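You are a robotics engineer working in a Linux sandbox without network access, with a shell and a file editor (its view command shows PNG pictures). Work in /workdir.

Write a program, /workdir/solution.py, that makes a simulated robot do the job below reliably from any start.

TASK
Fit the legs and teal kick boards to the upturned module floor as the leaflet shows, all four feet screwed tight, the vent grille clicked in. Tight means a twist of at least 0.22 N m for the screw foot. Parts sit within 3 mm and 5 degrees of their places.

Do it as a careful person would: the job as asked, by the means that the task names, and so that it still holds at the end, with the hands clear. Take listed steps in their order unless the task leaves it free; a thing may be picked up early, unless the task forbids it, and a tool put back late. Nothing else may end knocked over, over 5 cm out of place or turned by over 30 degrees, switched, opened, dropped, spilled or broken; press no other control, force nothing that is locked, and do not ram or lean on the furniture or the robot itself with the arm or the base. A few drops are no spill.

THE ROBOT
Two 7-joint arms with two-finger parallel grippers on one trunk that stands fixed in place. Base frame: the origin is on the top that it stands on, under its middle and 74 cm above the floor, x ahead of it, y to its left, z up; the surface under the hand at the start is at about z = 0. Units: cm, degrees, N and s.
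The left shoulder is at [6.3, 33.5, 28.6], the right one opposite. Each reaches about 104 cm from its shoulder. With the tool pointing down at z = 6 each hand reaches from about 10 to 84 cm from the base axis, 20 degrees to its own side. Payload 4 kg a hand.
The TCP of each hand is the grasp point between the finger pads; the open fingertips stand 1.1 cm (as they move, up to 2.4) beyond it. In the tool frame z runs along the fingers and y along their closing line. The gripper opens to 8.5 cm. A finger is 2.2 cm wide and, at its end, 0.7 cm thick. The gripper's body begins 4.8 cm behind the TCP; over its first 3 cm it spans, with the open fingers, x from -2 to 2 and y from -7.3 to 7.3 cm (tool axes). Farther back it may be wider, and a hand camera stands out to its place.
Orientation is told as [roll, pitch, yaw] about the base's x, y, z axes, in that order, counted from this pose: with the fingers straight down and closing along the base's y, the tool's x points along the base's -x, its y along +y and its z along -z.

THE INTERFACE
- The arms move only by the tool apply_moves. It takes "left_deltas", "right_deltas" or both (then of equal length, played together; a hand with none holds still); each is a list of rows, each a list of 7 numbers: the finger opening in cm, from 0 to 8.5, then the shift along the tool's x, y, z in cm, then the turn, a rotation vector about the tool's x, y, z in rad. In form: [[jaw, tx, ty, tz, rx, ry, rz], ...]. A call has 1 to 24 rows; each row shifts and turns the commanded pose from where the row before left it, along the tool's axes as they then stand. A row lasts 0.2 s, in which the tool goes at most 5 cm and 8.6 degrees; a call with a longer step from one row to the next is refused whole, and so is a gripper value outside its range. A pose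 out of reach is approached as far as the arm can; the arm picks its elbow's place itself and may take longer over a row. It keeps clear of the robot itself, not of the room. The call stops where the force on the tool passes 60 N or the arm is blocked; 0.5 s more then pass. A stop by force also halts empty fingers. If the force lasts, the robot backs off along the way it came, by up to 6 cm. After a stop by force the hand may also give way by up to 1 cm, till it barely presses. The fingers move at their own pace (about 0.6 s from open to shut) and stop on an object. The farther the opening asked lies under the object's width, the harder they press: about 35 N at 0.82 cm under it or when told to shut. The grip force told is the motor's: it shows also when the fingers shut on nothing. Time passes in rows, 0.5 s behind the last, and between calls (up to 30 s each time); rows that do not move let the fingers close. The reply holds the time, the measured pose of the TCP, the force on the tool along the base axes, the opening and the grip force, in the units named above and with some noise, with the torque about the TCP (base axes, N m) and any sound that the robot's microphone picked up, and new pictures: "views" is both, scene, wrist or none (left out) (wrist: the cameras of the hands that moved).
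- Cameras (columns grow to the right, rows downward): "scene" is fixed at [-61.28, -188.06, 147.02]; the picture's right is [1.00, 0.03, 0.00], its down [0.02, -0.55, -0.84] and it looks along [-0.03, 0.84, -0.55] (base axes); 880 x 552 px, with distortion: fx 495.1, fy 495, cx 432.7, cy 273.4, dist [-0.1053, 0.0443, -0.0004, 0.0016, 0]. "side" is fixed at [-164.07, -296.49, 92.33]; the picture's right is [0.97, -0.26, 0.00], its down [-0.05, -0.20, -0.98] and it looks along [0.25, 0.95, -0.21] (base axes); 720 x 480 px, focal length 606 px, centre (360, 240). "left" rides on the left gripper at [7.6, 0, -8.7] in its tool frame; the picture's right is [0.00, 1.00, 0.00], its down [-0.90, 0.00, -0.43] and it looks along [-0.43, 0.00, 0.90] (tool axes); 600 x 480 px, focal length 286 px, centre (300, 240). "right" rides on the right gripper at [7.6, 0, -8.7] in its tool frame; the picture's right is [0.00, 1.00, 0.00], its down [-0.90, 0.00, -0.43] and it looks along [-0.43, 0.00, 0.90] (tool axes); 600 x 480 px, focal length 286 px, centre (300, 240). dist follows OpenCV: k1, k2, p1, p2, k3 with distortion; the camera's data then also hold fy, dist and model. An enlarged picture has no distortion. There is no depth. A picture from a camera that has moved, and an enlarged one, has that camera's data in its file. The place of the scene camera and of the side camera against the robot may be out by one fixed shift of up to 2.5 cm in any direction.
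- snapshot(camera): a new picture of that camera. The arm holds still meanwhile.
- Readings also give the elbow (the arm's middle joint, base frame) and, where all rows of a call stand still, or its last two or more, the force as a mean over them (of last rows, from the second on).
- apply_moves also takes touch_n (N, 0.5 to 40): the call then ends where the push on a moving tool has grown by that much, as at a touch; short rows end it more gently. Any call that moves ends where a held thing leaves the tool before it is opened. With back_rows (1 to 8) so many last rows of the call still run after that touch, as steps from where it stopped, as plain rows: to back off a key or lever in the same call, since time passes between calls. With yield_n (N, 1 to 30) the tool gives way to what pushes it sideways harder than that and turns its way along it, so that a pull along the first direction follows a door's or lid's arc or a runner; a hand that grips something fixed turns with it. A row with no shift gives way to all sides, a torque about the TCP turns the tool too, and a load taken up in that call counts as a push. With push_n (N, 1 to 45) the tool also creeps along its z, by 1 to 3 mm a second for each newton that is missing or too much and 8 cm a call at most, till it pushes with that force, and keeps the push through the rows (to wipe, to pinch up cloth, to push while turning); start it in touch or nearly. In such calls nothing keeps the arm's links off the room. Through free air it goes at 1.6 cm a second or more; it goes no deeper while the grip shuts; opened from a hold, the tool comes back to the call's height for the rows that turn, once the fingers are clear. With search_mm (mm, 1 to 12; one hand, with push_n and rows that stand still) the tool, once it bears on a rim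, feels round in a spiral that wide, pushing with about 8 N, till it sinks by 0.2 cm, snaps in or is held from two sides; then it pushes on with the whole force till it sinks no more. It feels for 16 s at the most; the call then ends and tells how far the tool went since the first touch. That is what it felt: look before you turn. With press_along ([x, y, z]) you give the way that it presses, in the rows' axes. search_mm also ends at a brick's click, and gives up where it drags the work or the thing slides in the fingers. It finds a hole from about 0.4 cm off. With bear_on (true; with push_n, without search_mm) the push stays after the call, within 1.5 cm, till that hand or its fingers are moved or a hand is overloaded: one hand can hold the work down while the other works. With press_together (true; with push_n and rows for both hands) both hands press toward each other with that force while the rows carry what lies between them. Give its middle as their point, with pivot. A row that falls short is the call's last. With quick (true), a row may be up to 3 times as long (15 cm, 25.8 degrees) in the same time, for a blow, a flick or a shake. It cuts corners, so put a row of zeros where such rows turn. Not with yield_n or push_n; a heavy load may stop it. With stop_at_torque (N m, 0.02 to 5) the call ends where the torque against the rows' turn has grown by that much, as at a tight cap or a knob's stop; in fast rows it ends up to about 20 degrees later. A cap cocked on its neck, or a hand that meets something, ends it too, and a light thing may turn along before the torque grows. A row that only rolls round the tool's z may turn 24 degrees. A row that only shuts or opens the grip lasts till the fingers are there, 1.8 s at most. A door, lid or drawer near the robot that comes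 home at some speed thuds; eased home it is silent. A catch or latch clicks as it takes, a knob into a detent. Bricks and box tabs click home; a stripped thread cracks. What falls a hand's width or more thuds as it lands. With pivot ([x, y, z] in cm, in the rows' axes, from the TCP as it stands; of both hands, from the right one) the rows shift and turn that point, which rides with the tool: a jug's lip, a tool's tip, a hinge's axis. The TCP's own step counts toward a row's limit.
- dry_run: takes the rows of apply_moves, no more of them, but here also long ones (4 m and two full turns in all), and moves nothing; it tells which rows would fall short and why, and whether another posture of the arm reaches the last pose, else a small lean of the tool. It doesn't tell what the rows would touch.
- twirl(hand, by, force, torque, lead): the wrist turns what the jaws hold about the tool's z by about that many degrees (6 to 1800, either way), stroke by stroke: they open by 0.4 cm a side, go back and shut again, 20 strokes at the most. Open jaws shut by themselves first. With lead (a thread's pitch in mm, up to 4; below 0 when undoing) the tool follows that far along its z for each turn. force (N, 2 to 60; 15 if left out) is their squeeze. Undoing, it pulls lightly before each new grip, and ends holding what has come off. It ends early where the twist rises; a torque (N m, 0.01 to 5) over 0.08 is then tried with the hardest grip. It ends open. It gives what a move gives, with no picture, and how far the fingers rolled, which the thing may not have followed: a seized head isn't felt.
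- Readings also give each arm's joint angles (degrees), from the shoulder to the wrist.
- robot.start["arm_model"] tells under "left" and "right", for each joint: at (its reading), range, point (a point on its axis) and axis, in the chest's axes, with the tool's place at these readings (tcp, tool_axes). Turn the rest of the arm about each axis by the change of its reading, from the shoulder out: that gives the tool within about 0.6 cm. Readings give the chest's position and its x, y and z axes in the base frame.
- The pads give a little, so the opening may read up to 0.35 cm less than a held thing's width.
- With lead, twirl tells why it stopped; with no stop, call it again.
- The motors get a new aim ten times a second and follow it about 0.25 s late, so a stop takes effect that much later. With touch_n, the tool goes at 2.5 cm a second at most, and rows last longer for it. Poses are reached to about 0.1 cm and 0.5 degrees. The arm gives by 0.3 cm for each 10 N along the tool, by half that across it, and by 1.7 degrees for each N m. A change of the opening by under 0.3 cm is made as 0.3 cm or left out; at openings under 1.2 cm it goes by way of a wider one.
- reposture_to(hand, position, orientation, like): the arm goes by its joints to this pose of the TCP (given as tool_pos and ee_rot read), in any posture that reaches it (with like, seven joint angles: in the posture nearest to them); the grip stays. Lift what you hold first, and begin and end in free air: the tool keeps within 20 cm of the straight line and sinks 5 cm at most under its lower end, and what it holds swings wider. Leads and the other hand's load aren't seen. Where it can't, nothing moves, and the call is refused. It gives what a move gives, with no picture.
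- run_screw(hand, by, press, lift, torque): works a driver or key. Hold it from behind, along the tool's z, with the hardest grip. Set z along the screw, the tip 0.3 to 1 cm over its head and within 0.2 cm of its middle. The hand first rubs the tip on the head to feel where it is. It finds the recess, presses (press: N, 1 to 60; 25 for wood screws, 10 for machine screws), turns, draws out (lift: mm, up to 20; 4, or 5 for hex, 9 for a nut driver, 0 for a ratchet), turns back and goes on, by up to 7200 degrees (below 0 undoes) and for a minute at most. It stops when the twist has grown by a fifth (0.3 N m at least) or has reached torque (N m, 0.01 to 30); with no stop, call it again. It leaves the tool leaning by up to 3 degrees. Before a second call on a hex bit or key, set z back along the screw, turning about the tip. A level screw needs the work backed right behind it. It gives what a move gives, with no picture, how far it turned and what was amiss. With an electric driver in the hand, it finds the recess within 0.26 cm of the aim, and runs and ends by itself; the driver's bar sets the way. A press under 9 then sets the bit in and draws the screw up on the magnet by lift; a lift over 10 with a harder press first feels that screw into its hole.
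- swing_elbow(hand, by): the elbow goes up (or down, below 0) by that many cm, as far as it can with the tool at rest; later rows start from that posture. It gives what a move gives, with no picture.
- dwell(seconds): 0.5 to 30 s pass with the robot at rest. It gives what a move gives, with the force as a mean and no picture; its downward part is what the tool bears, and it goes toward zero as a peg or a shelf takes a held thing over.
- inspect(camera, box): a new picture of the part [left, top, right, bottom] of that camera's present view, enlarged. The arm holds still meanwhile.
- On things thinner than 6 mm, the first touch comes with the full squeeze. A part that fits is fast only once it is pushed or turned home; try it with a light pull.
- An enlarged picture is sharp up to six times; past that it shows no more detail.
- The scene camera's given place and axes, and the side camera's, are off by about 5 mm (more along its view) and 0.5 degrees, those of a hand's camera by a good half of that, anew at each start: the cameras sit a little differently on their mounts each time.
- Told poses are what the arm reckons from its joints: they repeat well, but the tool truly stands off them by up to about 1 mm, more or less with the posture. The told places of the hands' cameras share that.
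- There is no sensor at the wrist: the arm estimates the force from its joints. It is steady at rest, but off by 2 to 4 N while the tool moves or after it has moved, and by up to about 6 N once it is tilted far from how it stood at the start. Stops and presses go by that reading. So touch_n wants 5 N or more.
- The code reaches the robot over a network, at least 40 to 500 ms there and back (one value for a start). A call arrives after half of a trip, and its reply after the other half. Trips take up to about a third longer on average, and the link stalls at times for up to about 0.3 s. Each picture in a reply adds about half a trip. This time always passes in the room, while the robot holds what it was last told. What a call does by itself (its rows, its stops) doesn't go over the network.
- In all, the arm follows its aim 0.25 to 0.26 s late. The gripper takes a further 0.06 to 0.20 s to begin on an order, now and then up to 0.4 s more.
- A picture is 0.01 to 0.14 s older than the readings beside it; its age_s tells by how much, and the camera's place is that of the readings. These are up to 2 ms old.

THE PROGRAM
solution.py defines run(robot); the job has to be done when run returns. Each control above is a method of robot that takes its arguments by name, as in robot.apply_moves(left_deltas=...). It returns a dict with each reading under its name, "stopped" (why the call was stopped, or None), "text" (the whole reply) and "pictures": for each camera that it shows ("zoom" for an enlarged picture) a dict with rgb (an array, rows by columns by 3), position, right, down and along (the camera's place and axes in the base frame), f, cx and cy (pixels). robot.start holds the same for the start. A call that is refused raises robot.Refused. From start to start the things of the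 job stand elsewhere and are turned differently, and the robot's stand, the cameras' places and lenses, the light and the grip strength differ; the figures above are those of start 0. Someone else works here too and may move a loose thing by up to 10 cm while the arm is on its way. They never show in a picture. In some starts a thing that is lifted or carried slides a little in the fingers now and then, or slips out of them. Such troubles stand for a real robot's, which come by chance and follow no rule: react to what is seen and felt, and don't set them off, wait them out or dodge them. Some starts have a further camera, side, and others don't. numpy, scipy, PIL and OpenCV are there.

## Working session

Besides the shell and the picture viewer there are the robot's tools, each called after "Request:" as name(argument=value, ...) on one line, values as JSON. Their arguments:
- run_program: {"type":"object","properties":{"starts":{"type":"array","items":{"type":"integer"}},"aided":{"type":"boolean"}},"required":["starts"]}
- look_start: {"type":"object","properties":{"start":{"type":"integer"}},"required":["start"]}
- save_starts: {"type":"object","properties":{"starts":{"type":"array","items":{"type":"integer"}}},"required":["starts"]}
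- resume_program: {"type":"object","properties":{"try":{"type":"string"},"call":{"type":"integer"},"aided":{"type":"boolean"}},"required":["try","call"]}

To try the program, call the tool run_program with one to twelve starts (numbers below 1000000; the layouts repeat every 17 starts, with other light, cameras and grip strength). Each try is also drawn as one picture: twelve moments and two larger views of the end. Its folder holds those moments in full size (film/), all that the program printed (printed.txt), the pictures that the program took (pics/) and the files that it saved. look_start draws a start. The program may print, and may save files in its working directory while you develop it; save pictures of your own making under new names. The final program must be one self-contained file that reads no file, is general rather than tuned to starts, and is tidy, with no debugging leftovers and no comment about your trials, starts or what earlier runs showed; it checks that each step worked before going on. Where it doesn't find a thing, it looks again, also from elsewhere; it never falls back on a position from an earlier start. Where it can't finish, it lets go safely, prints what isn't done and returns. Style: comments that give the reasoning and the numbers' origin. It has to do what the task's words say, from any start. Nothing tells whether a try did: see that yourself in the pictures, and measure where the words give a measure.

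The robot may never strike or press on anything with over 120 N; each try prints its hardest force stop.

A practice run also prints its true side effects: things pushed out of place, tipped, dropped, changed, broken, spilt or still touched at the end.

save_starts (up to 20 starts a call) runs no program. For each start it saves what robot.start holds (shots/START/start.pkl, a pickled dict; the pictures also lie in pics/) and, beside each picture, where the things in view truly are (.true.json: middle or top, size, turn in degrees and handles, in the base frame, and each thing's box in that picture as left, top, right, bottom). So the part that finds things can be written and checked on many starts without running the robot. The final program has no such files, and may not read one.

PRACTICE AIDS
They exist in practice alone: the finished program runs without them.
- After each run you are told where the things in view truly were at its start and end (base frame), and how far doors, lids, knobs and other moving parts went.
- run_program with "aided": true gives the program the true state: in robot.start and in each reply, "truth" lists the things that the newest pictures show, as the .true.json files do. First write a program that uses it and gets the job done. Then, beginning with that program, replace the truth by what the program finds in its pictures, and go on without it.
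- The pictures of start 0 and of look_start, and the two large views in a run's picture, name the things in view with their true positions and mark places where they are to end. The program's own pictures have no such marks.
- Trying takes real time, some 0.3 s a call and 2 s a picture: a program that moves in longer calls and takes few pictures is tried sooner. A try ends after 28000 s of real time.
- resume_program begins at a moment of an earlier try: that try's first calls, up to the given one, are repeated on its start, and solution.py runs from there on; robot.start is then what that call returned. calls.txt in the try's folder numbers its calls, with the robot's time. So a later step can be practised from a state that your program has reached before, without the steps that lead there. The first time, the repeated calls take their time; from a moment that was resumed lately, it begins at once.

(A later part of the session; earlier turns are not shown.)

```bash
cd /workdir; cat > summ.py <<'E'
import pickle,json
for s in range(17):
    d=pickle.load(open(f'shots/{s}/start.pkl','rb'))
    print('---',s,d['left_tool_pos'],d['right_tool_pos'], d['pictures']['scene']['position'].round(), list(d['pictures']))
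    seen={}
    for c in d['pictures']:
        t=json.load(open(f'shots/{s}/pics/000_{c}.true.json'))
        for o in t['things']:
            seen[(o['name'],tuple(o['centre']))]=o
    by={}
    for k in sorted(seen):
        o=seen[k]
        n=o['name']
        if n in('plinth leg','screw foot'):
            by.setdefault(n,[]).append(f"({o['centre'][0]},{o['centre'][1]}{'' if o['tilt']==0 else ' T%s'%o['tilt']})")
        else: by.setdefault(n,[]).append(f"({o['centre'][0]},{o['centre'][1]},{o['centre'][2]} y{o['yaw']:.0f} t{o['tilt']})")
    print('  '+'; '.join(f"{n.split()[0] if 'kick' in n else n.split()[-1]} "+''.join(v) for n,v in by.items()))
E
python3 summ.py
```

```text
--- 0 [54.34, -1.17, 28.1] [41.22, -48.31, 29.53] [ -61. -188.  147.] ['scene', 'right', 'left', 'side']
  long (35.5,35.8,3.4 y0 t0); floor (32.5,-5.0,4.3 y-90 t0); leaflet (61.9,-8.2,13.3 y-90 t0); leg (14.7,-45.3)(14.7,-36.0)(32.2,-26.2)(57.4,-43.3); foot (23.7,-40.9)(35.3,-37.6)(47.3,-10.5); short (34.5,18.0,3.4 y0 t0)(34.5,27.0,3.4 y0 t0); grille (44.4,-33.1,0.9 y115 t90)
--- 1 [56.13, 39.42, 26.44] [45.17, -8.49, 34.05] [ 45. -62. 140.] ['scene', 'right', 'left', 'side']
  long (35.9,63.8,2.9 y-167 t0); floor (32.5,15.0,4.3 y-90 t0); leaflet (62.4,9.3,13.3 y-90 t0); leg (25.5,-6.4)(29.5,-18.8)(32.0,-27.2)(40.7,-3.8); foot (10.6,-19.5)(13.4,-6.3)(23.6,-34.9)(47.2,-21.2); short (34.5,38.0,3.4 y0 t0)(34.5,47.0,3.4 y0 t0); grille (40.4,-18.1,2.0 y-82 t0)
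--- 2 [42.51, 33.92, 31.27] [45.61, -5.88, 28.21] [ -63. -218.  114.] ['scene', 'right', 'left', 'side']
  long (35.5,65.8,3.4 y0 t0); floor (32.5,25.0,4.3 y-90 t0); leaflet (62.4,21.0,13.3 y-90 t0); leg (26.8,2.4)(29.5,-15.1)(41.7,1.7)(53.1,-17.7); foot (10.4,-8.8)(11.5,13.4)(47.7,23.7)(49.0,2.0); short (34.5,48.0,3.4 y0 t0)(34.5,57.0,3.4 y0 t0); grille (47.9,-9.3,0.9 y8 t90)
--- 3 [45.2, 8.66, 28.83] [50.75, -42.83, 30.63] [-130.  168.  121.] ['scene', 'right', 'left', 'side']
  long (35.5,35.8,3.4 y0 t0); floor (32.5,-5.0,4.3 y-90 t0); leaflet (59.3,-9.3,13.3 y-91 t0); leg (4.7,-19.6)(14.0,-24.7)(35.2,-23.8); foot (33.0,-38.3)(44.8,-30.9)(50.1,-47.8); short (34.5,18.0,3.4 y0 t0)(34.5,27.0,3.4 y0 t0); grille (32.9,-51.2,0.9 y25 t90)
--- 4 [58.22, 4.94, 24.56] [52.19, -49.82, 27.65] [-194. -289.   78.] ['scene', 'right', 'left', 'side']
  long (42.9,42.1,2.9 y-22 t0); floor (32.5,-5.0,4.3 y-90 t0); leaflet (62.7,-12.4,13.3 y-90 t0); leg (19.3,-41.2)(21.0,-49.5)(26.5,-32.9)(36.4,-24.2); foot (13.6,-13.7)(37.5,-35.0)(44.3,-27.6)(46.5,-8.1); short (34.5,18.0,3.4 y0 t0)(34.5,27.0,3.4 y0 t0); grille (33.0,-46.8,0.9 y140 t90)
--- 5 [37.49, -3.02, 25.67] [42.45, -46.71, 28.38] [ -75. -147.  150.] ['scene', 'right', 'left', 'side']
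  long (27.9,36.4,2.9 y177 t0); floor (32.5,-5.0,4.3 y-90 t0); leaflet (62.5,-9.2,13.3 y-91 t0); leg (17.3,-39.5)(34.8,-50.6)(39.0,-39.1)(43.4,-30.3); foot (12.3,-3.4)(36.8,-23.0)(47.2,-16.1)(53.3,-49.4); short (34.5,18.0,3.4 y0 t0)(34.5,27.0,3.4 y0 t0); grille (6.1,-20.4,0.9 y59 t90)
--- 6 [37.59, 2.09, 26.72] [42.04, -34.47, 26.12] [-115. -143.  142.] ['scene', 'right', 'left', 'side']
  long (34.5,45.8,2.9 y-6 t0); floor (32.5,-5.0,4.3 y-90 t0); leaflet (60.7,0.1,13.3 y-88 t0); leg (17.2,-14.2)(30.7,-28.2)(37.6,-45.7)(46.2,-18.7); foot (23.3,-31.1)(25.3,-43.3)(43.8,-34.7); short (34.5,18.0,3.4 y0 t0)(47.3,31.5,2.9 y-23 t0); grille (40.6,-25.7,0.9 y25 t90)
--- 7 [45.84, 42.78, 30.11] [37.58, -1.88, 27.02] [-150. -201.  156.] ['scene', 'right', 'left', 'side']
  long (35.5,55.8,3.4 y0 t0); floor (32.5,15.0,4.3 y-90 t0); leaflet (62.4,11.0,13.3 y-90 t0); leg (7.2,-11.7)(17.4,-32.1)(38.1,-15.0)(53.0,-18.6); foot (16.4,-6.3)(18.6,4.2)(36.5,-27.5); short (34.5,38.0,3.4 y0 t0)(34.5,47.0,3.4 y0 t0); grille (46.5,-6.7,0.9 y86 t90)
--- 8 [54.33, 2.37, 28.76] [51.71, -48.29, 26.28] [ -41. -176.   90.] ['scene', 'right', 'left', 'side']
  long (41.9,31.8,2.9 y175 t0); floor (32.5,-10.0,4.3 y-90 t0); leaflet (60.2,-9.6,13.3 y-90 t0); leg (18.3,-43.7)(26.1,-45.6)(31.0,-31.6)(36.9,-45.7); foot (23.4,-56.7)(42.5,-30.3)(43.6,-40.1)(53.1,-38.0); short (34.5,13.0,3.4 y0 t0)(34.5,22.0,3.4 y0 t0); grille (17.5,-35.1,0.9 y1 t90)
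--- 9 [37.4, -4.09, 27.07] [39.95, -48.28, 29.23] [ -31. -176.   64.] ['scene', 'right', 'left', 'side']
  long (41.8,38.1,2.9 y-173 t0); floor (32.5,-5.0,4.3 y-90 t0); leaflet (62.4,-9.0,13.3 y-90 t0); leg (17.2,-20.7)(27.9,-52.0)(45.2,-52.2)(46.0,-30.6); foot (19.1,-38.2)(30.7,-29.5)(44.0,-23.6)(47.8,-13.3); short (34.5,18.0,3.4 y0 t0)(34.5,27.0,3.4 y0 t0); grille (44.1,-42.6,2.0 y-114 t0)
--- 10 [45.35, -7.62, 34.97] [45.99, -59.22, 30.98] [ -74. -184.  155.] ['scene', 'right', 'left', 'side']
  long (35.5,35.8,3.4 y0 t0); floor (32.5,-5.0,4.3 y-90 t0); leaflet (62.4,-9.0,13.3 y-90 t0); leg (2.8,-20.5)(21.6,-42.3)(45.9,-43.7)(46.6,-27.8); foot (25.9,-29.5)(37.6,-54.6)(46.7,2.2)(47.2,-16.4); short (34.5,18.0,3.4 y0 t0)(34.5,27.0,3.4 y0 t0); grille (38.5,-35.2,0.9 y80 t90)
--- 11 [45.32, 8.17, 33.43] [49.73, -47.87, 30.74] [-159. -200.  101.] ['scene', 'right', 'left', 'side']
  long (41.6,36.5,2.9 y-174 t0); floor (32.5,-5.0,4.3 y-90 t0); leaflet (60.1,-2.7,13.3 y-92 t0); leg (16.1,-34.0)(30.5,-28.4)(37.7,-32.7)(58.0,-37.9); foot (15.3,-19.9)(35.7,-41.8)(47.1,-52.4)(48.2,-43.3); short (34.5,18.0,3.4 y0 t0)(34.5,27.0,3.4 y0 t0); grille (22.6,-40.5,0.9 y179 t90)
--- 12 [53.76, -7.93, 29.97] [47.8, -45.65, 30.12] [ -53. -147.  152.] ['scene', 'right', 'left', 'side']
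  long (22.6,45.2,2.9 y-12 t0); floor (32.5,-5.0,4.3 y-90 t0); leaflet (58.0,-3.6,13.3 y-95 t0); leg (15.7,-35.5)(20.3,-26.4)(33.1,-56.9)(60.7,-33.0); foot (23.9,-39.4)(25.7,-47.5)(33.3,-33.1)(41.1,-28.0); short (34.5,18.0,3.4 y0 t0)(34.5,27.0,3.4 y0 t0); grille (45.6,-43.0,0.9 y-16 t90)
--- 13 [42.3, 45.84, 32.09] [45.16, 8.75, 28.0] [-211.  144.  125.] ['scene', 'right', 'left', 'side']
  long (35.5,65.8,3.4 y0 t0); floor (32.5,25.0,4.3 y-90 t0); leaflet (61.9,21.8,13.3 y-88 t0); leg (14.7,-21.0)(23.1,4.7)(39.4,0.8)(54.3,-5.1); foot (8.6,10.4)(13.9,18.5)(24.9,-4.0)(45.0,-8.9); short (34.5,48.0,3.4 y0 t0)(34.5,57.0,3.4 y0 t0); grille (46.7,-19.2,0.9 y-116 t90)
--- 14 [37.6, -1.64, 27.39] [44.37, -44.27, 25.88] [-131. -247.  104.] ['scene', 'right', 'left', 'side']
  long (35.5,35.8,3.4 y0 t0); floor (32.5,-5.0,4.3 y-90 t0); leaflet (62.4,-9.0,13.3 y-90 t0); leg (8.0,-13.1)(15.9,-27.2)(36.8,-27.5)(39.9,-36.1); foot (18.7,-41.2)(28.3,-29.8)(28.7,-40.0)(44.6,-23.7); short (34.5,18.0,3.4 y0 t0)(34.5,27.0,3.4 y0 t0); grille (33.7,-52.7,0.9 y-156 t90)
--- 15 [53.55, -8.94, 25.22] [20.79, -78.15, 25.42] [ -89. -332.   78.] ['scene', 'right', 'left', 'side']
  long (43.2,15.3,2.9 y177 t0); floor (32.5,-25.0,4.3 y-90 t0); leaflet (62.4,-29.0,13.3 y-90 t0); leg (31.9,-54.2)(35.9,-70.7)(36.5,-45.3)(43.7,-54.6); foot (21.6,-53.1)(23.6,-62.0)(36.2,-61.7)(47.7,-37.6); short (21.2,-0.4,2.9 y-112 t0)(43.8,0.9,2.9 y-96 t0); grille (6.8,-54.9,0.9 y84 t90)
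--- 16 [43.84, 13.85, 26.19] [47.85, -25.76, 25.33] [-128. -248.   88.] ['scene', 'right', 'left', 'side']
  long (31.8,47.1,2.9 y-24 t0); floor (32.5,-5.0,4.3 y-90 t0); leaflet (62.4,-9.0,13.3 y-90 t0); leg (11.3,-13.2)(20.1,-32.0)(25.0,-24.5)(49.0,-42.4); foot (23.1,-43.8)(32.7,-39.2)(47.4,-10.8)(47.4,2.4); short (34.5,18.0,3.4 y0 t0)(34.5,27.0,3.4 y0 t0); grille (40.8,-37.1,0.9 y71 t90)
```

```bash
cd /workdir; mkdir -p dev; cat > dev/base.py <<'E'
import numpy as np, cv2, pickle
from scipy.spatial.transform import Rotation as Rot
R0=np.diag([-1.,1,-1])
def rot(r=0,p=0,y=0): return Rot.from_euler('xyz',[r,p,y],degrees=True).as_matrix()@R0
def rpy(R): return Rot.from_matrix(R@R0).as_euler('xyz',degrees=True)
class Arm:
    def __init__(s,robot,name):
        s.r=robot; s.n=name; s.last=robot.start; s.jaw=robot.start[name+'_grip_width']; s.jaw=min(8.5,s.jaw)
    @property
    def p(s): return np.array(s.last[s.n+'_tool_pos'])
    @property
    def R(s): return rot(*s.last[s.n+'_ee_rot'])
    def rows(s,p,R,jaw,step=4.5,deg=8):
        p0,R0_=s.p,s.R
        rv=Rot.from_matrix(R0_.T@R).as_rotvec()
        n=int(max(1,np.ceil(np.linalg.norm(p-p0)/step),np.ceil(np.degrees(np.linalg.norm(rv))/deg)))
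        out=[];Rc=R0_
        for i in range(n):
            out.append([jaw,*(Rc.T@(p-p0)/n),*(rv/n)])
            Rc=Rc@Rot.from_rotvec(rv/n).as_matrix()
        return [[float(v) for v in r] for r in out]
    def go(s,p=None,R=None,jaw=None,step=4.5,deg=8,**kw):
        p=s.p if p is None else np.array(p,float); R=s.R if R is None else R
        if jaw is not None: s.jaw=jaw
        rows=s.rows(p,R,s.jaw,step,deg)
        for i in range(0,len(rows),24):
            s.last=s.r.apply_moves(**{s.n+'_deltas':rows[i:i+24]},**kw)
            if s.last['stopped']: break
        return s.last
    def show(s,tag=''):
        l=s.last;n=s.n
        print(tag,n,'t',l['time'],l[n+'_tool_pos'],l[n+'_ee_rot'],'F',l[n+'_force'],'M',l[n+'_moment'],'w',l[n+'_grip_width'],l[n+'_grip_force'],'q',l[n+'_joint angles'],l['stopped'])
    def snap(s):
        s.last=s.r.snapshot(camera=s.n); return s.last['pictures'][s.n]
E
cat dev/base.py > solution.py; cat >> solution.py <<'E'
def run(robot):
    L=Arm(robot,'left');Rr=Arm(robot,'right')
    r=L.go([44,-8,30],rot(0,-25,0)); print(r['text']); print(r.keys())
    r=robot.snapshot(camera='left'); print(r['text']); print(r.keys())
    for b in ([100,100,300,260],[300,100,500,260],[100,220,300,380],[300,220,500,380]):
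        r=robot.inspect(camera='left',box=b)
    print(r['text'], {k:(v if k!='rgb' else v.shape) for k,v in r['pictures']['zoom'].items()})
    L.go([30,-5,30],rot(0,20,0)); L.show(); L.snap()
    L.go([30,27,28],rot(0,20,0)); L.show(); L.snap()
    Rr.go([30,-35,28],rot(0,20,0)); Rr.show(); Rr.snap()
    r=robot.inspect(camera='scene',box=[590,240,770,400])
E
```

```text
(no output)
```

Request:
run_program(starts=[0], aided=true)

```text
start 0: the program crashed; ended at 8 s after 8 calls; force stops 0; side effects: none; picture: runs/002_start0/film.png
truly, at the start (base frame, cm): plinth leg middle [14.7, -36.0, 2.8], turned 165.0 degrees; plinth leg middle [14.7, -45.3, 2.8], turned -38.0 degrees; plinth leg middle [57.4, -43.3, 2.8], turned -99.0 degrees; plinth leg middle [32.2, -26.2, 2.8], turned -107.0 degrees; short kick board middle [34.5, 18.0, 3.4], turned 0.0 degrees; short kick board middle [34.5, 27.0, 3.4], turned 0.0 degrees; long kick board middle [35.5, 35.8, 3.4], turned 0.0 degrees; screw foot middle [35.3, -37.6, 1.1], turned 139.0 degrees; screw foot middle [23.7, -40.9, 1.1], turned -39.0 degrees; screw foot middle [47.3, -10.5, 1.1], turned -102.0 degrees; vent grille middle [44.4, -33.1, 0.9], turned 115.0 degrees; plinth leaflet middle [61.9, -8.2, 13.3], turned -90.0 degrees; module floor middle [32.5, -5.0, 4.3], turned -90.0 degrees
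truly, at the end (base frame, cm): plinth leg middle [14.7, -36.0, 2.8], turned 165.0 degrees; plinth leg middle [14.7, -45.3, 2.8], turned -38.0 degrees; plinth leg middle [57.4, -43.3, 2.8], turned -99.0 degrees; plinth leg middle [32.2, -26.2, 2.8], turned -107.0 degrees; short kick board middle [34.5, 18.0, 3.4], turned 0.0 degrees; short kick board middle [34.5, 27.0, 3.4], turned 0.0 degrees; long kick board middle [35.5, 35.8, 3.4], turned 0.0 degrees; screw foot middle [9.7, -23.7, 1.1], turned -124.0 degrees; screw foot middle [35.3, -37.6, 1.1], turned 139.0 degrees; screw foot middle [23.7, -40.9, 1.1], turned -39.0 degrees; screw foot middle [47.3, -10.5, 1.1], turned -102.0 degrees; vent grille middle [44.4, -33.1, 0.9], turned 115.0 degrees; module floor middle [32.5, -5.0, 4.3], turned -90.0 degrees; plinth leaflet middle [61.9, -8.2, 13.3], turned -90.0 degrees
time: 1.6
left_tool_pos: [44.03, -7.93, 29.98]
left_ee_rot: [0.1, -25.0, 0.2]
left_force: [-0.4, -0.3, 0.6]
left_moment: [0.03, 0.16, -0.07]
left_grip_width: 8.51
left_grip_force: 0.1
left_joint angles: [53.5, 25.4, -7.9, 80.8, 28.1, 63.9, 109.3]
left_elbow: [17.11, 18.9, 66.6]
right_tool_pos: [41.25, -48.29, 29.52]
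right_ee_rot: [0.0, 0.0, 0.0]
right_force: [-0.5, -0.1, 0.0]
right_moment: [-0.01, -0.06, -0.03]
right_grip_width: 8.51
right_grip_force: 0.1
right_joint angles: [9.0, 13.0, 40.9, 96.8, -8.8, 73.5, -146.4]
right_elbow: [15.8, -32.09, 69.49]
left joints allow a turn about the tool's z of: [70.0, -350.0]
chest position: [0.02, 0.01, 28.59]
chest axes: [[1.0, 0.0, 0.0], [0.0, 1.0, 0.0], [0.0, 0.0, 1.0]]
dict_keys(['stopped', 'text', 'time', 'left_tool_pos', 'left_ee_rot', 'left_force', 'left_moment', 'left_grip_width', 'left_grip_force', 'left_joint angles', 'left_elbow', 'right_tool_pos', 'right_ee_rot', 'right_force', 'right_moment', 'right_grip_width', 'right_grip_force', 'right_joint angles', 'right_elbow', "left joints allow a turn about the tool's z of", 'chest position', 'chest axes', 'truth', 'pictures'])
taken
dict_keys(['stopped', 'text', 'taken', 'truth', 'pictures'])
3.00 times; it has an f, cx and cy of its own {'position': array([33.41, -8.01, 34.58]), 'right': array([-2.3e-03,  1.0e+00, -6.0e-04]), 'down': array([0.6375, 0.002 , 0.7704]), 'along': array([ 0.7704,  0.0014, -0.6375]), 'f': 857.5, 'cx': 0.0, 'cy': 60.0, 'age_s': 0.13, 'rgb': (480, 600, 3)}
 left t 6.9 [29.91, -5.02, 30.02] [-0.2, 19.9, -0.4] F [0.2, 1.1, 0.3] M [-0.42, -0.02, -0.06] w 8.51 0.1 q [37.6, 30.4, -17.7, 71.8, -7.1, 90.8, 127.2] None
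Traceback (most recent call last):
  File "solution.py", line 43, in run
    L.go([30,27,28],rot(0,20,0)); L.show(); L.snap()
    ~~~~^^^^^^^^^^^^^^^^^^^^^^^^
  File "solution.py", line 25, in go
    rows=s.rows(p,R,s.jaw,step,deg)
  File "solution.py", line 14, in rows
    p0,R0_=s.p,s.R
           ^^^
  File "solution.py", line 10, in p
    def p(s): return np.array(s.last[s.n+'_tool_pos'])
                              ~~~~~~^^^^^^^^^^^^^^^^^
KeyError: 'left_tool_pos'
```

```bash
cd /workdir; ls -R runs/002_start0 | head -50; cat runs/002_start0/calls.txt; sed -i "s/s.last=s.r.snapshot(camera=s.n); return s.last\['pictures'\]\[s.n\]/return s.r.snapshot(camera=s.n)['pictures'][s.n]/" dev/base.py
```

```text
runs/002_start0:
calls.txt
film
film.png
pics
printed.txt
solution.py

runs/002_start0/film:
00_0s.png
01_0s.png
02_0s.png
03_7s.png
04_7s.png
05_7s.png
06_7s.png
07_7s.png
08_7s.png
09_8s.png
10_8s.png
11_8s.png

runs/002_start0/pics:
000_left.json
000_left.png
000_right.json
000_right.png
000_scene.json
000_scene.png
000_side.json
000_side.png
002_left.json
002_left.png
003_zoom.json
003_zoom.png
004_zoom.json
004_zoom.png
005_zoom.json
005_zoom.png
006_zoom.json
006_zoom.png
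009_left.json
009_left.png
1 1.6 s apply_moves
2 2.0 s snapshot
3 2.7 s inspect
4 3.3 s inspect
5 3.9 s inspect
6 4.6 s inspect
7 6.9 s apply_moves
8 7.4 s snapshot
```

View /workdir/runs/002_start0/pics/002_left.png

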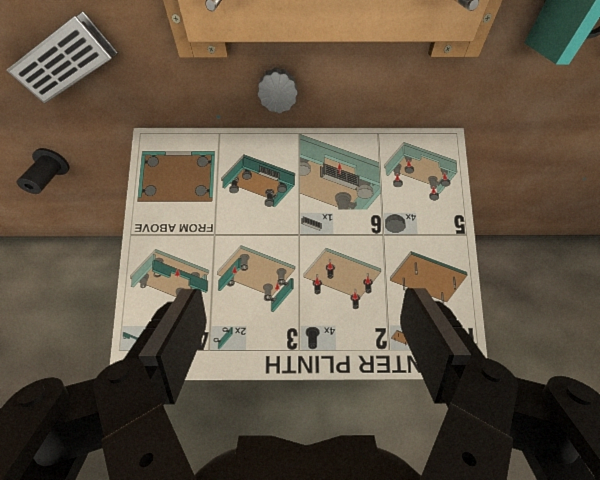

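View /workdir/runs/002_start0/pics/009_left.png

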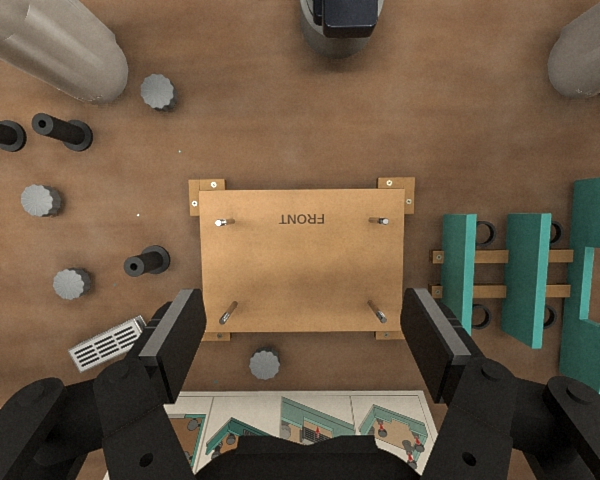

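View /workdir/runs/002_start0/film.png

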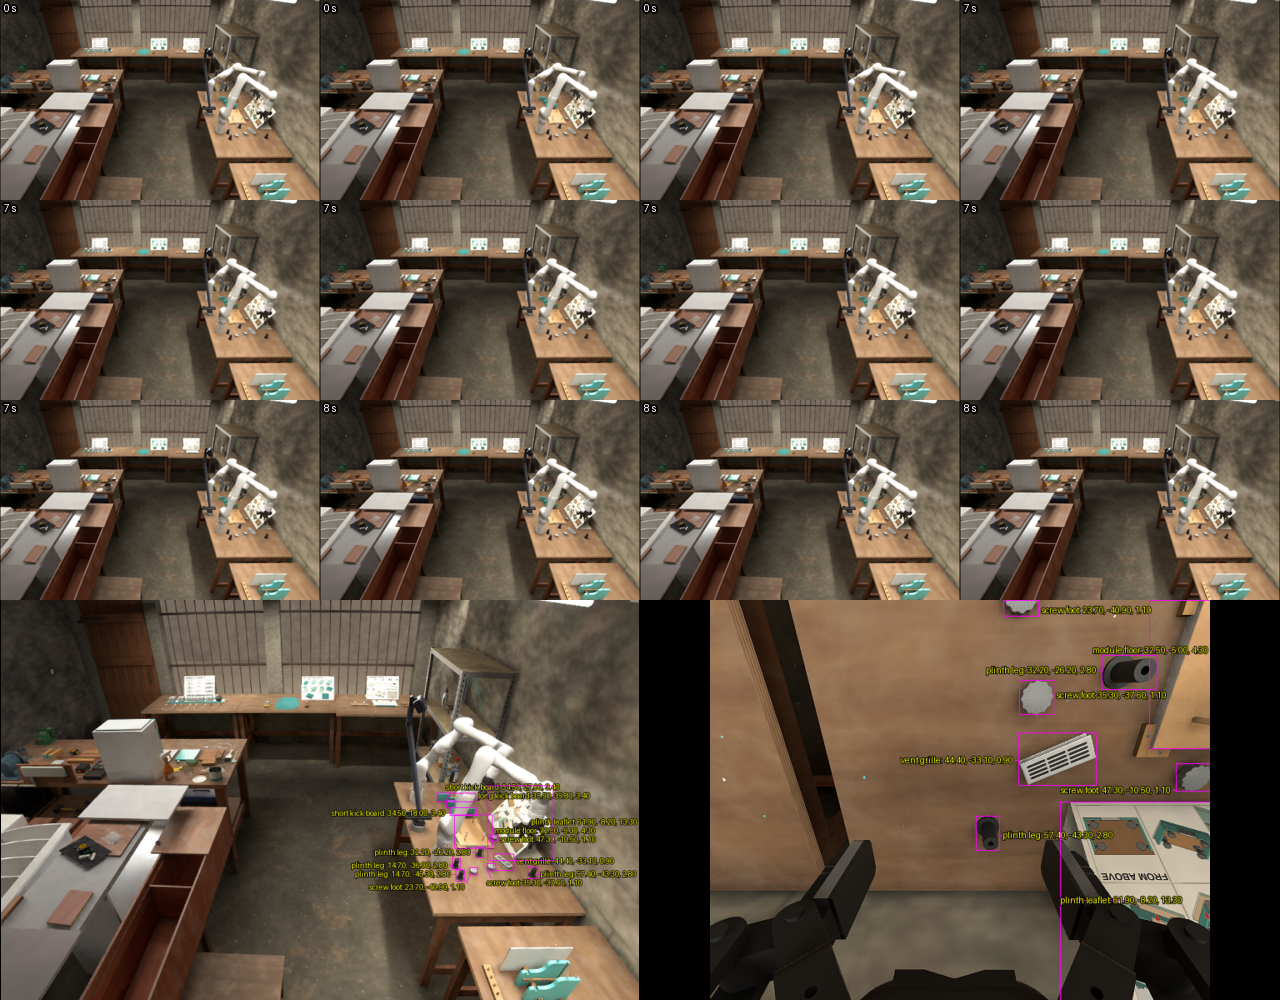

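```bash
cd /workdir; cat dev/base.py > solution.py; cat >> solution.py <<'E'
def run(robot):
    L=Arm(robot,'left');Rr=Arm(robot,'right')
    r=L.go([46,-8,37],rot(0,-25,0))
    p=L.snap()
    import json
    for b in ([130,150,310,294],[290,150,470,294],[120,230,310,380],[290,230,480,380]):
        r=robot.inspect(camera='left',box=b)
    L.go([30,27,28],rot(0,20,0)); L.show(); L.snap()
    robot.inspect(camera='left',box=[180,140,480,380])
    L.go([30,45,18],rot(-30,20,0)); L.show(); L.snap()
    L.go([22,27,14],rot(0,-25,0)); L.show(); L.snap()
    Rr.go([36,-33,16],rot(0,20,0)); Rr.show(); Rr.snap()
    robot.inspect(camera='right',box=[200,240,400,400])
    Rr.go([22,-20,16],rot(0,-10,0)); Rr.show(); Rr.snap()
    print(r['truth'])
E
```

```text
(no output)
```

Request:
run_program(starts=[0], aided=true)

```text
start 0: the program ran to its end; ended at 25 s after 18 calls; force stops 0; side effects: none; picture: runs/003_start0/film.png
truly, at the start (base frame, cm): plinth leg middle [14.7, -36.0, 2.8], turned 165.0 degrees; plinth leg middle [14.7, -45.3, 2.8], turned -38.0 degrees; plinth leg middle [57.4, -43.3, 2.8], turned -99.0 degrees; plinth leg middle [32.2, -26.2, 2.8], turned -107.0 degrees; short kick board middle [34.5, 18.0, 3.4], turned 0.0 degrees; short kick board middle [34.5, 27.0, 3.4], turned 0.0 degrees; long kick board middle [35.5, 35.8, 3.4], turned 0.0 degrees; screw foot middle [35.3, -37.6, 1.1], turned 139.0 degrees; screw foot middle [23.7, -40.9, 1.1], turned -39.0 degrees; screw foot middle [47.3, -10.5, 1.1], turned -102.0 degrees; vent grille middle [44.4, -33.1, 0.9], turned 115.0 degrees; plinth leaflet middle [61.9, -8.2, 13.3], turned -90.0 degrees; module floor middle [32.5, -5.0, 4.3], turned -90.0 degrees
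truly, at the end (base frame, cm): plinth leg middle [14.7, -36.0, 2.8], turned 165.0 degrees; plinth leg middle [14.7, -45.3, 2.8], turned -38.0 degrees; plinth leg middle [57.4, -43.3, 2.8], turned -99.0 degrees; plinth leg middle [32.2, -26.2, 2.8], turned -107.0 degrees; short kick board middle [34.5, 18.0, 3.4], turned 0.0 degrees; short kick board middle [34.5, 27.0, 3.4], turned 0.0 degrees; long kick board middle [35.5, 35.8, 3.4], turned 0.0 degrees; screw foot middle [9.7, -23.7, 1.1], turned -124.0 degrees; screw foot middle [35.3, -37.6, 1.1], turned 139.0 degrees; screw foot middle [23.7, -40.9, 1.1], turned -39.0 degrees; screw foot middle [47.3, -10.5, 1.1], turned -102.0 degrees; vent grille middle [44.4, -33.1, 0.9], turned 115.0 degrees; module floor middle [32.5, -5.0, 4.3], turned -90.0 degrees; plinth leaflet middle [61.9, -8.2, 13.3], turned -90.0 degrees
05, 28.14] [-0.1, 20.2, 0.0] F [-0.5, 1.6, 1.2] M [-0.54, -0.16, 0.09] w 8.51 0.1 q [6.9, 8.9, -3.0, 105.5, -3.0, 85.5, 170.8] None
 left t 13.0 [30.15, 44.93, 18.17] [-29.5, 20.2, 0.0] F [1.9, 1.0, -0.2] M [-0.39, 0.24, -0.21] w 8.51 0.2 q [-79.7, 50.9, -70.2, 103.4, 20.4, 82.9, 175.0] None
 left t 16.5 [25.15, 33.87, 15.64] [-11.8, -8.1, 3.0] F [1.7, -0.1, 0.3] M [-0.03, 0.28, -0.07] w 8.51 0.1 q [-105.0, 29.7, -104.9, 145.1, 29.0, 37.6, 155.7] None
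 right t 19.1 [35.95, -32.95, 15.96] [-0.4, 20.0, -0.2] F [-1.0, -1.0, 0.5] M [0.21, -0.14, 0.05] w 8.51 0.1 q [24.3, 27.2, 33.5, 109.5, -12.2, 68.0, -164.6] None
 right t 24.2 [22.79, -20.62, 16.2] [0.0, -8.3, 0.0] F [-1.8, -1.0, -0.4] M [0.16, -0.49, 0.23] w 8.51 0.0 q [125.4, 36.7, 122.2, 144.8, -38.7, 54.1, -157.0] None
[{'name': 'plinth leg', 'centre': [14.7, -36.0, 2.8], 'size': [4.2, 4.2, 5.6], 'yaw': 165.0, 'tilt': 0, 'foot_top_z': [0.0, 5.6]}, {'name': 'plinth leg', 'centre': [14.7, -45.3, 2.8], 'size': [4.2, 4.2, 5.6], 'yaw': -38.0, 'tilt': 0, 'foot_top_z': [0.0, 5.6]}, {'name': 'plinth leg', 'centre': [57.4, -43.3, 2.8], 'size': [4.2, 4.2, 5.6], 'yaw': -99.0, 'tilt': 0, 'foot_top_z': [0.0, 5.6]}, {'name': 'plinth leg', 'centre': [32.2, -26.2, 2.8], 'size': [4.2, 4.2, 5.6], 'yaw': -107.0, 'tilt': 0, 'foot_top_z': [0.0, 5.6]}, {'name': 'short kick board', 'centre': [34.5, 18.0, 3.4], 'size': [17.0, 6.2, 5.8], 'yaw': 0.0, 'tilt': 0, 'foot_top_z': [0.5, 6.3]}, {'name': 'short kick board', 'centre': [34.5, 27.0, 3.4], 'size': [17.0, 6.2, 5.8], 'yaw': 0.0, 'tilt': 0, 'foot_top_z': [0.5, 6.3]}, {'name': 'long kick board', 'centre': [35.5, 35.8, 3.4], 'size': [28.0, 5.8, 5.8], 'yaw': 0.0, 'tilt': 0, 'foot_top_z': [0.5, 6.3]}, {'name': 'screw foot', 'centre': [35.3, -37.6, 1.1], 'size': [4.3, 4.3, 2.1], 'yaw': 139.0, 'tilt': 0, 'foot_top_z': [0.0, 2.1]}, {'name': 'screw foot', 'centre': [23.7, -40.9, 1.1], 'size': [4.3, 4.3, 2.1], 'yaw': -39.0, 'tilt': 0, 'foot_top_z': [0.0, 2.1]}, {'name': 'screw foot', 'centre': [47.3, -10.5, 1.1], 'size': [4.3, 4.3, 2.1], 'yaw': -102.0, 'tilt': 0, 'foot_top_z': [0.0, 2.1]}, {'name': 'vent grille', 'centre': [44.4, -33.1, 0.9], 'size': [11.0, 1.8, 3.9], 'yaw': 115.0, 'tilt': 90, 'foot_top_z': [0.0, 1.8]}, {'name': 'plinth leaflet', 'centre':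 [61.9, -8.2, 13.3], 'size': [42.0, 19.3, 26.5], 'yaw': -90.0, 'tilt': 0, 'foot_top_z': [0.0, 26.5]}, {'name': 'module floor', 'centre': [32.5, -5.0, 4.3], 'size': [28.0, 20.0, 8.5], 'yaw': -90.0, 'tilt': 0, 'foot_top_z': [0.0, 8.5]}]
```

```bash
cd /workdir; ls runs/003_start0/pics/*.png; cat > dev/mont.py <<'E'
import sys,cv2,numpy as np
out=sys.argv[1]; cols=int(sys.argv[2]); fs=sys.argv[3:]
flip=False; sc=1
while fs[0].startswith('-'):
    a=fs.pop(0)
    if a=='-r': flip=True
    else: sc=float(a[1:])
ims=[cv2.imread(f) for f in fs]
if flip: ims=[i[::-1,::-1] for i in ims]
if sc!=1: ims=[cv2.resize(i,None,fx=sc,fy=sc,interpolation=cv2.INTER_AREA) for i in ims]
h=max(i.shape[0] for i in ims); w=max(i.shape[1] for i in ims)
rows=(len(ims)+cols-1)//cols
M=np.zeros((rows*h,cols*w,3),np.uint8)
for k,i in enumerate(ims):
    M[k//cols*h:k//cols*h+i.shape[0],k%cols*w:k%cols*w+i.shape[1]]=i
    cv2.putText(M,fs[k].split('/')[-1][:-4],(k%cols*w+3,k//cols*h+13),0,0.45,(0,255,255),1)
cv2.imwrite(out,M)
E
cd runs/003_start0/pics; python3 /workdir/dev/mont.py /workdir/pics/m1.png 2 -r 006_zoom.png 005_zoom.png 004_zoom.png 003_zoom.png
```

```text
runs/003_start0/pics/000_left.png
runs/003_start0/pics/000_right.png
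runs/003_start0/pics/000_scene.png
runs/003_start0/pics/000_side.png
runs/003_start0/pics/002_left.png
runs/003_start0/pics/003_zoom.png
runs/003_start0/pics/004_zoom.png
runs/003_start0/pics/005_zoom.png
runs/003_start0/pics/006_zoom.png
runs/003_start0/pics/009_left.png
runs/003_start0/pics/010_zoom.png
runs/003_start0/pics/013_left.png
runs/003_start0/pics/015_left.png
runs/003_start0/pics/018_right.png
runs/003_start0/pics/019_zoom.png
runs/003_start0/pics/022_right.png
```

View /workdir/pics/m1.png

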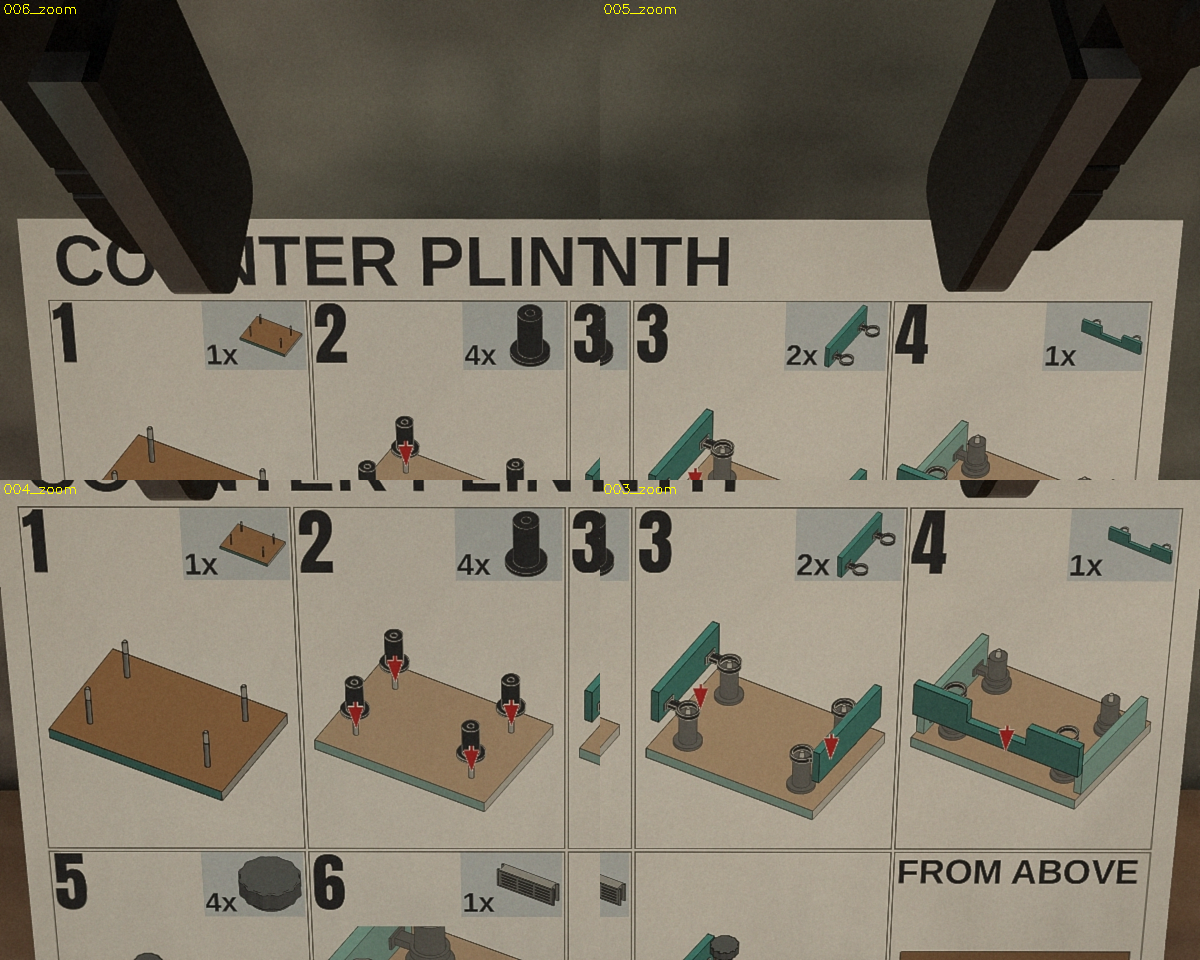

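```bash
cd /workdir/runs/003_start0/pics; python3 /workdir/dev/mont.py /workdir/pics/m1.png 2 009_left.png 010_zoom.png 013_left.png 015_left.png;  python3 /workdir/dev/mont.py /workdir/pics/m2.png 2 018_right.png 019_zoom.png 022_right.png 002_left.png; head -8 ../printed.txt
```

```text
 left t 7.8 [29.88, 27.05, 28.14] [-0.1, 20.2, 0.0] F [-0.5, 1.6, 1.2] M [-0.54, -0.16, 0.09] w 8.51 0.1 q [6.9, 8.9, -3.0, 105.5, -3.0, 85.5, 170.8] None
 left t 13.0 [30.15, 44.93, 18.17] [-29.5, 20.2, 0.0] F [1.9, 1.0, -0.2] M [-0.39, 0.24, -0.21] w 8.51 0.2 q [-79.7, 50.9, -70.2, 103.4, 20.4, 82.9, 175.0] None
 left t 16.5 [25.15, 33.87, 15.64] [-11.8, -8.1, 3.0] F [1.7, -0.1, 0.3] M [-0.03, 0.28, -0.07] w 8.51 0.1 q [-105.0, 29.7, -104.9, 145.1, 29.0, 37.6, 155.7] None
 right t 19.1 [35.95, -32.95, 15.96] [-0.4, 20.0, -0.2] F [-1.0, -1.0, 0.5] M [0.21, -0.14, 0.05] w 8.51 0.1 q [24.3, 27.2, 33.5, 109.5, -12.2, 68.0, -164.6] None
 right t 24.2 [22.79, -20.62, 16.2] [0.0, -8.3, 0.0] F [-1.8, -1.0, -0.4] M [0.16, -0.49, 0.23] w 8.51 0.0 q [125.4, 36.7, 122.2, 144.8, -38.7, 54.1, -157.0] None
[{'name': 'plinth leg', 'centre': [14.7, -36.0, 2.8], 'size': [4.2, 4.2, 5.6], 'yaw': 165.0, 'tilt': 0, 'foot_top_z': [0.0, 5.6]}, {'name': 'plinth leg', 'centre': [14.7, -45.3, 2.8], 'size': [4.2, 4.2, 5.6], 'yaw': -38.0, 'tilt': 0, 'foot_top_z': [0.0, 5.6]}, {'name': 'plinth leg', 'centre': [57.4, -43.3, 2.8], 'size': [4.2, 4.2, 5.6], 'yaw': -99.0, 'tilt': 0, 'foot_top_z': [0.0, 5.6]}, {'name': 'plinth leg', 'centre': [32.2, -26.2, 2.8], 'size': [4.2, 4.2, 5.6], 'yaw': -107.0, 'tilt': 0, 'foot_top_z': [0.0, 5.6]}, {'name': 'short kick board', 'centre': [34.5, 18.0, 3.4], 'size': [17.0, 6.2, 5.8], 'yaw': 0.0, 'tilt': 0, 'foot_top_z': [0.5, 6.3]}, {'name': 'short kick board', 'centre': [34.5, 27.0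, 3.4], 'size': [17.0, 6.2, 5.8], 'yaw': 0.0, 'tilt': 0, 'foot_top_z': [0.5, 6.3]}, {'name': 'long kick board', 'centre': [35.5, 35.8, 3.4], 'size': [28.0, 5.8, 5.8], 'yaw': 0.0, 'tilt': 0, 'foot_top_z': [0.5, 6.3]}, {'name': 'screw foot', 'centre': [35.3, -37.6, 1.1], 'size': [4.3, 4.3, 2.1], 'yaw': 139.0, 'tilt': 0, 'foot_top_z': [0.0, 2.1]}, {'name': 'screw foot', 'centre': [23.7, -40.9, 1.1], 'size': [4.3, 4.3, 2.1], 'yaw': -39.0, 'tilt': 0, 'foot_top_z': [0.0, 2.1]}, {'name': 'screw foot', 'centre': [47.3, -10.5, 1.1], 'size': [4.3, 4.3, 2.1], 'yaw': -102.0, 'tilt': 0, 'foot_top_z': [0.0, 2.1]}, {'name': 'vent grille', 'centre': [44.4, -33.1, 0.9], 'size': [11.0, 1.8, 3.9], 'yaw': 115.0, 'tilt': 90, 'foot_top_z': [0.0, 1.8]}, {'name': 'plinth leaflet', 'centre': [61.9, -8.2, 13.3], 'size': [42.0, 19.3, 26.5], 'yaw': -90.0, 'tilt': 0, 'foot_top_z': [0.0, 26.5]}, {'name': 'module floor', 'centre': [32.5, -5.0, 4.3], 'size': [28.0, 20.0, 8.5], 'yaw': -90.0, 'tilt': 0, 'foot_top_z': [0.0, 8.5]}]
```

View /workdir/pics/m1.png

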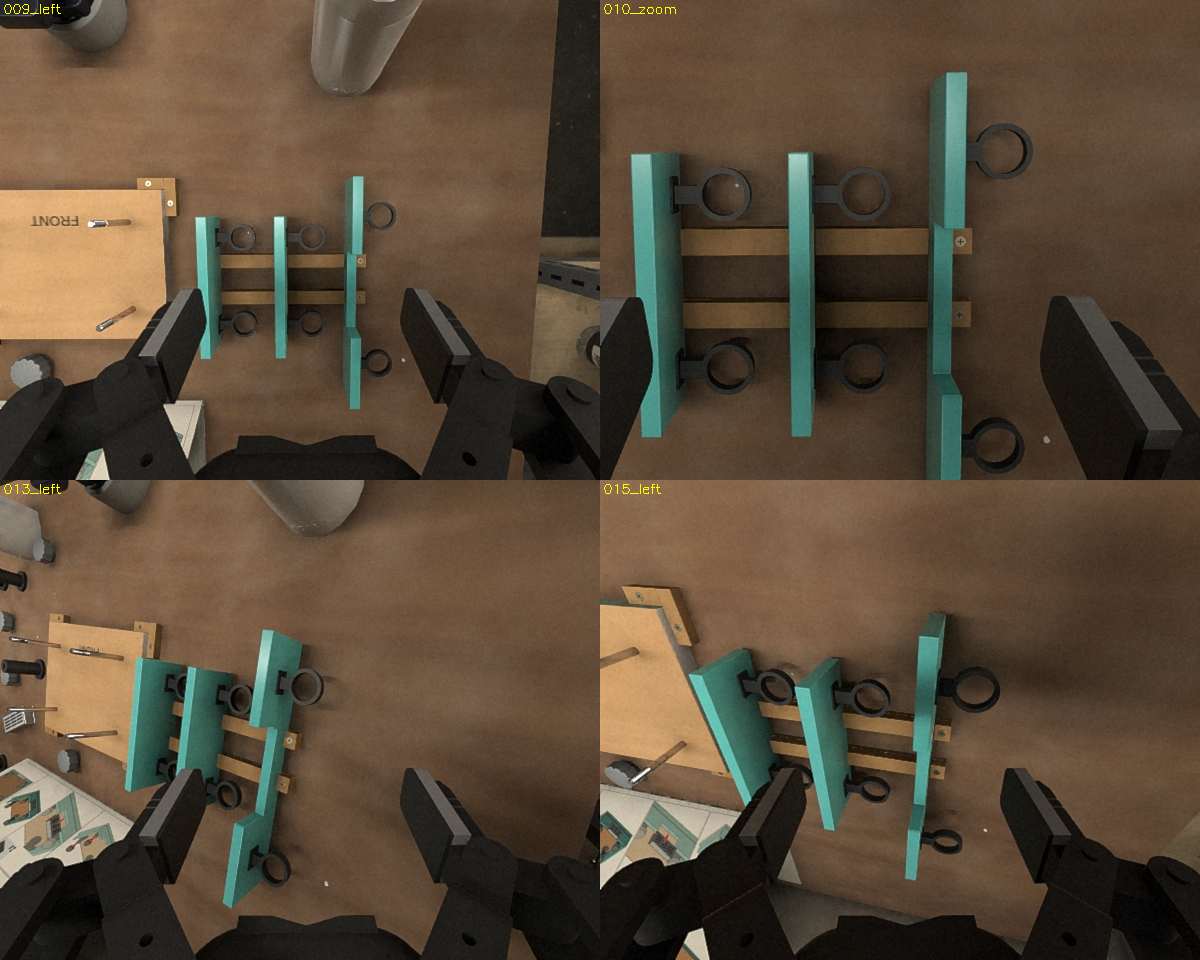

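View /workdir/pics/m2.png

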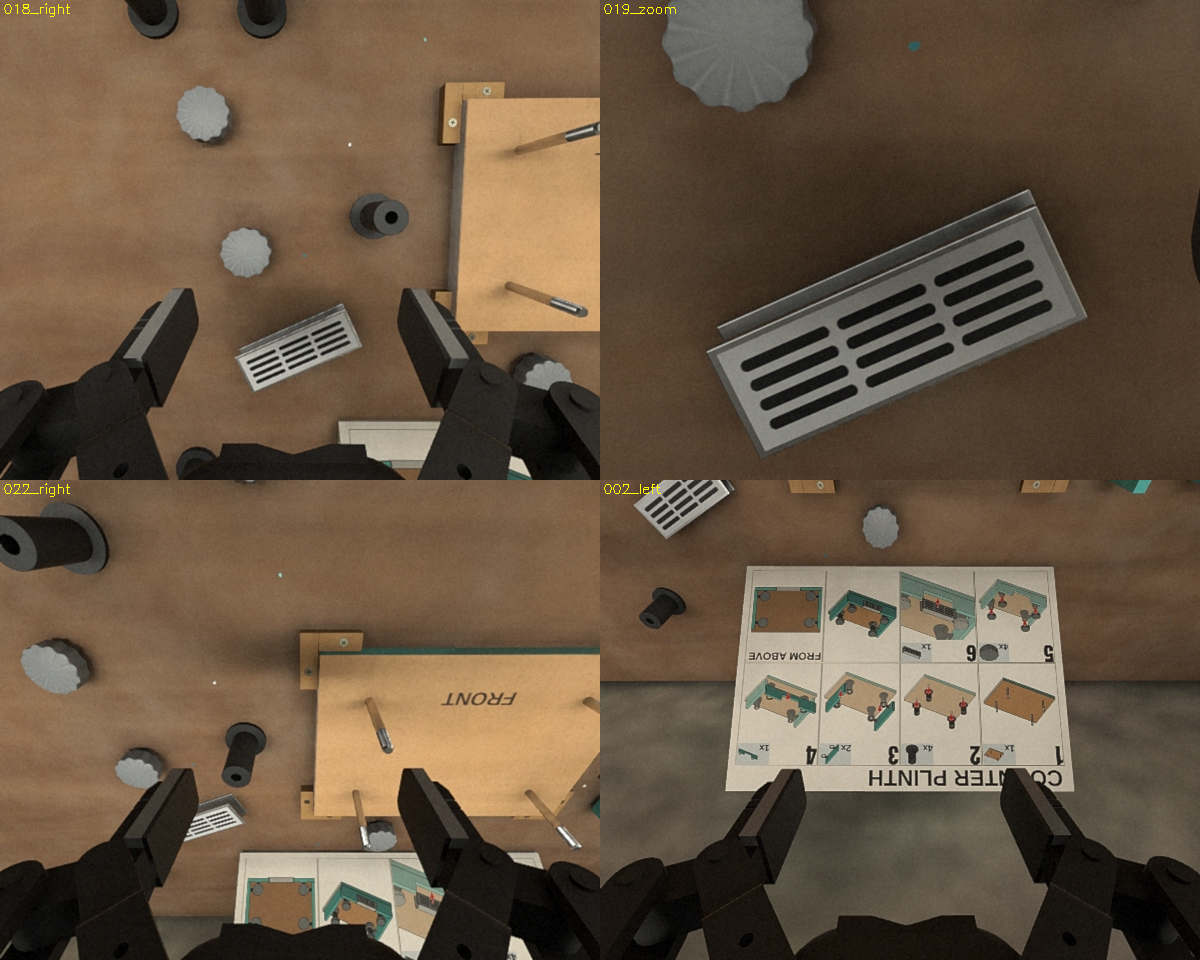

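```bash
cd /workdir; cat dev/base.py > solution.py; cat >> solution.py <<'E'
def run(robot):
    L=Arm(robot,'left');Rr=Arm(robot,'right')
    r=L.go([46,-8,37],rot(0,-25,0))
    p=L.snap()
    for b in ([370,85,470,185],[290,85,390,185],[210,85,310,185],[135,85,235,185],[205,190,305,290],[125,190,225,290]):
        r=robot.inspect(camera='left',box=b)
    Rr.go([44,-33,10],rot(0,0,25)); Rr.show(); Rr.snap()
    Rr.go([48,-45,8],rot(40,0,25)); Rr.show(); Rr.snap()
E
```

```text
(no output)
```

Request:
run_program(starts=[0])

```text
start 0: the program ran to its end; ended at 12 s after 12 calls; force stops 0; side effects: none; picture: runs/004_start0/film.png
truly, at the start (base frame, cm): plinth leg middle [14.7, -36.0, 2.8], turned 165.0 degrees; plinth leg middle [14.7, -45.3, 2.8], turned -38.0 degrees; plinth leg middle [57.4, -43.3, 2.8], turned -99.0 degrees; plinth leg middle [32.2, -26.2, 2.8], turned -107.0 degrees; short kick board middle [34.5, 18.0, 3.4], turned 0.0 degrees; short kick board middle [34.5, 27.0, 3.4], turned 0.0 degrees; long kick board middle [35.5, 35.8, 3.4], turned 0.0 degrees; screw foot middle [35.3, -37.6, 1.1], turned 139.0 degrees; screw foot middle [23.7, -40.9, 1.1], turned -39.0 degrees; screw foot middle [47.3, -10.5, 1.1], turned -102.0 degrees; vent grille middle [44.4, -33.1, 0.9], turned 115.0 degrees; plinth leaflet middle [61.9, -8.2, 13.3], turned -90.0 degrees; module floor middle [32.5, -5.0, 4.3], turned -90.0 degrees
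truly, at the end (base frame, cm): plinth leg middle [14.7, -36.0, 2.8], turned 165.0 degrees; plinth leg middle [14.7, -45.3, 2.8], turned -38.0 degrees; plinth leg middle [57.4, -43.3, 2.8], turned -99.0 degrees; plinth leg middle [32.2, -26.2, 2.8], turned -107.0 degrees; short kick board middle [34.5, 18.0, 3.4], turned 0.0 degrees; short kick board middle [34.5, 27.0, 3.4], turned 0.0 degrees; long kick board middle [35.5, 35.8, 3.4], turned 0.0 degrees; screw foot middle [35.3, -37.6, 1.1], turned 139.0 degrees; screw foot middle [23.7, -40.9, 1.1], turned -39.0 degrees; screw foot middle [47.3, -10.5, 1.1], turned -102.0 degrees; vent grille middle [44.4, -33.1, 0.9], turned 115.0 degrees; plinth leaflet middle [61.9, -8.2, 13.3], turned -90.0 degrees; module floor middle [32.5, -5.0, 4.3], turned -90.0 degrees
 right t 8.5 [43.94, -33.02, 9.99] [0.0, 0.1, 24.8] F [-1.0, -0.5, 0.0] M [-0.03, -0.15, 0.07] w 8.51 0.1 q [18.8, 28.2, 25.7, 116.8, -18.8, 39.1, -136.2] None
 right t 11.3 [48.18, -44.9, 8.01] [39.9, -0.4, 25.4] F [1.3, -1.5, -0.5] M [0.23, 0.11, 0.04] w 8.51 0.0 q [-23.3, 56.2, 14.4, 75.1, -30.4, 88.1, -107.5] None
```

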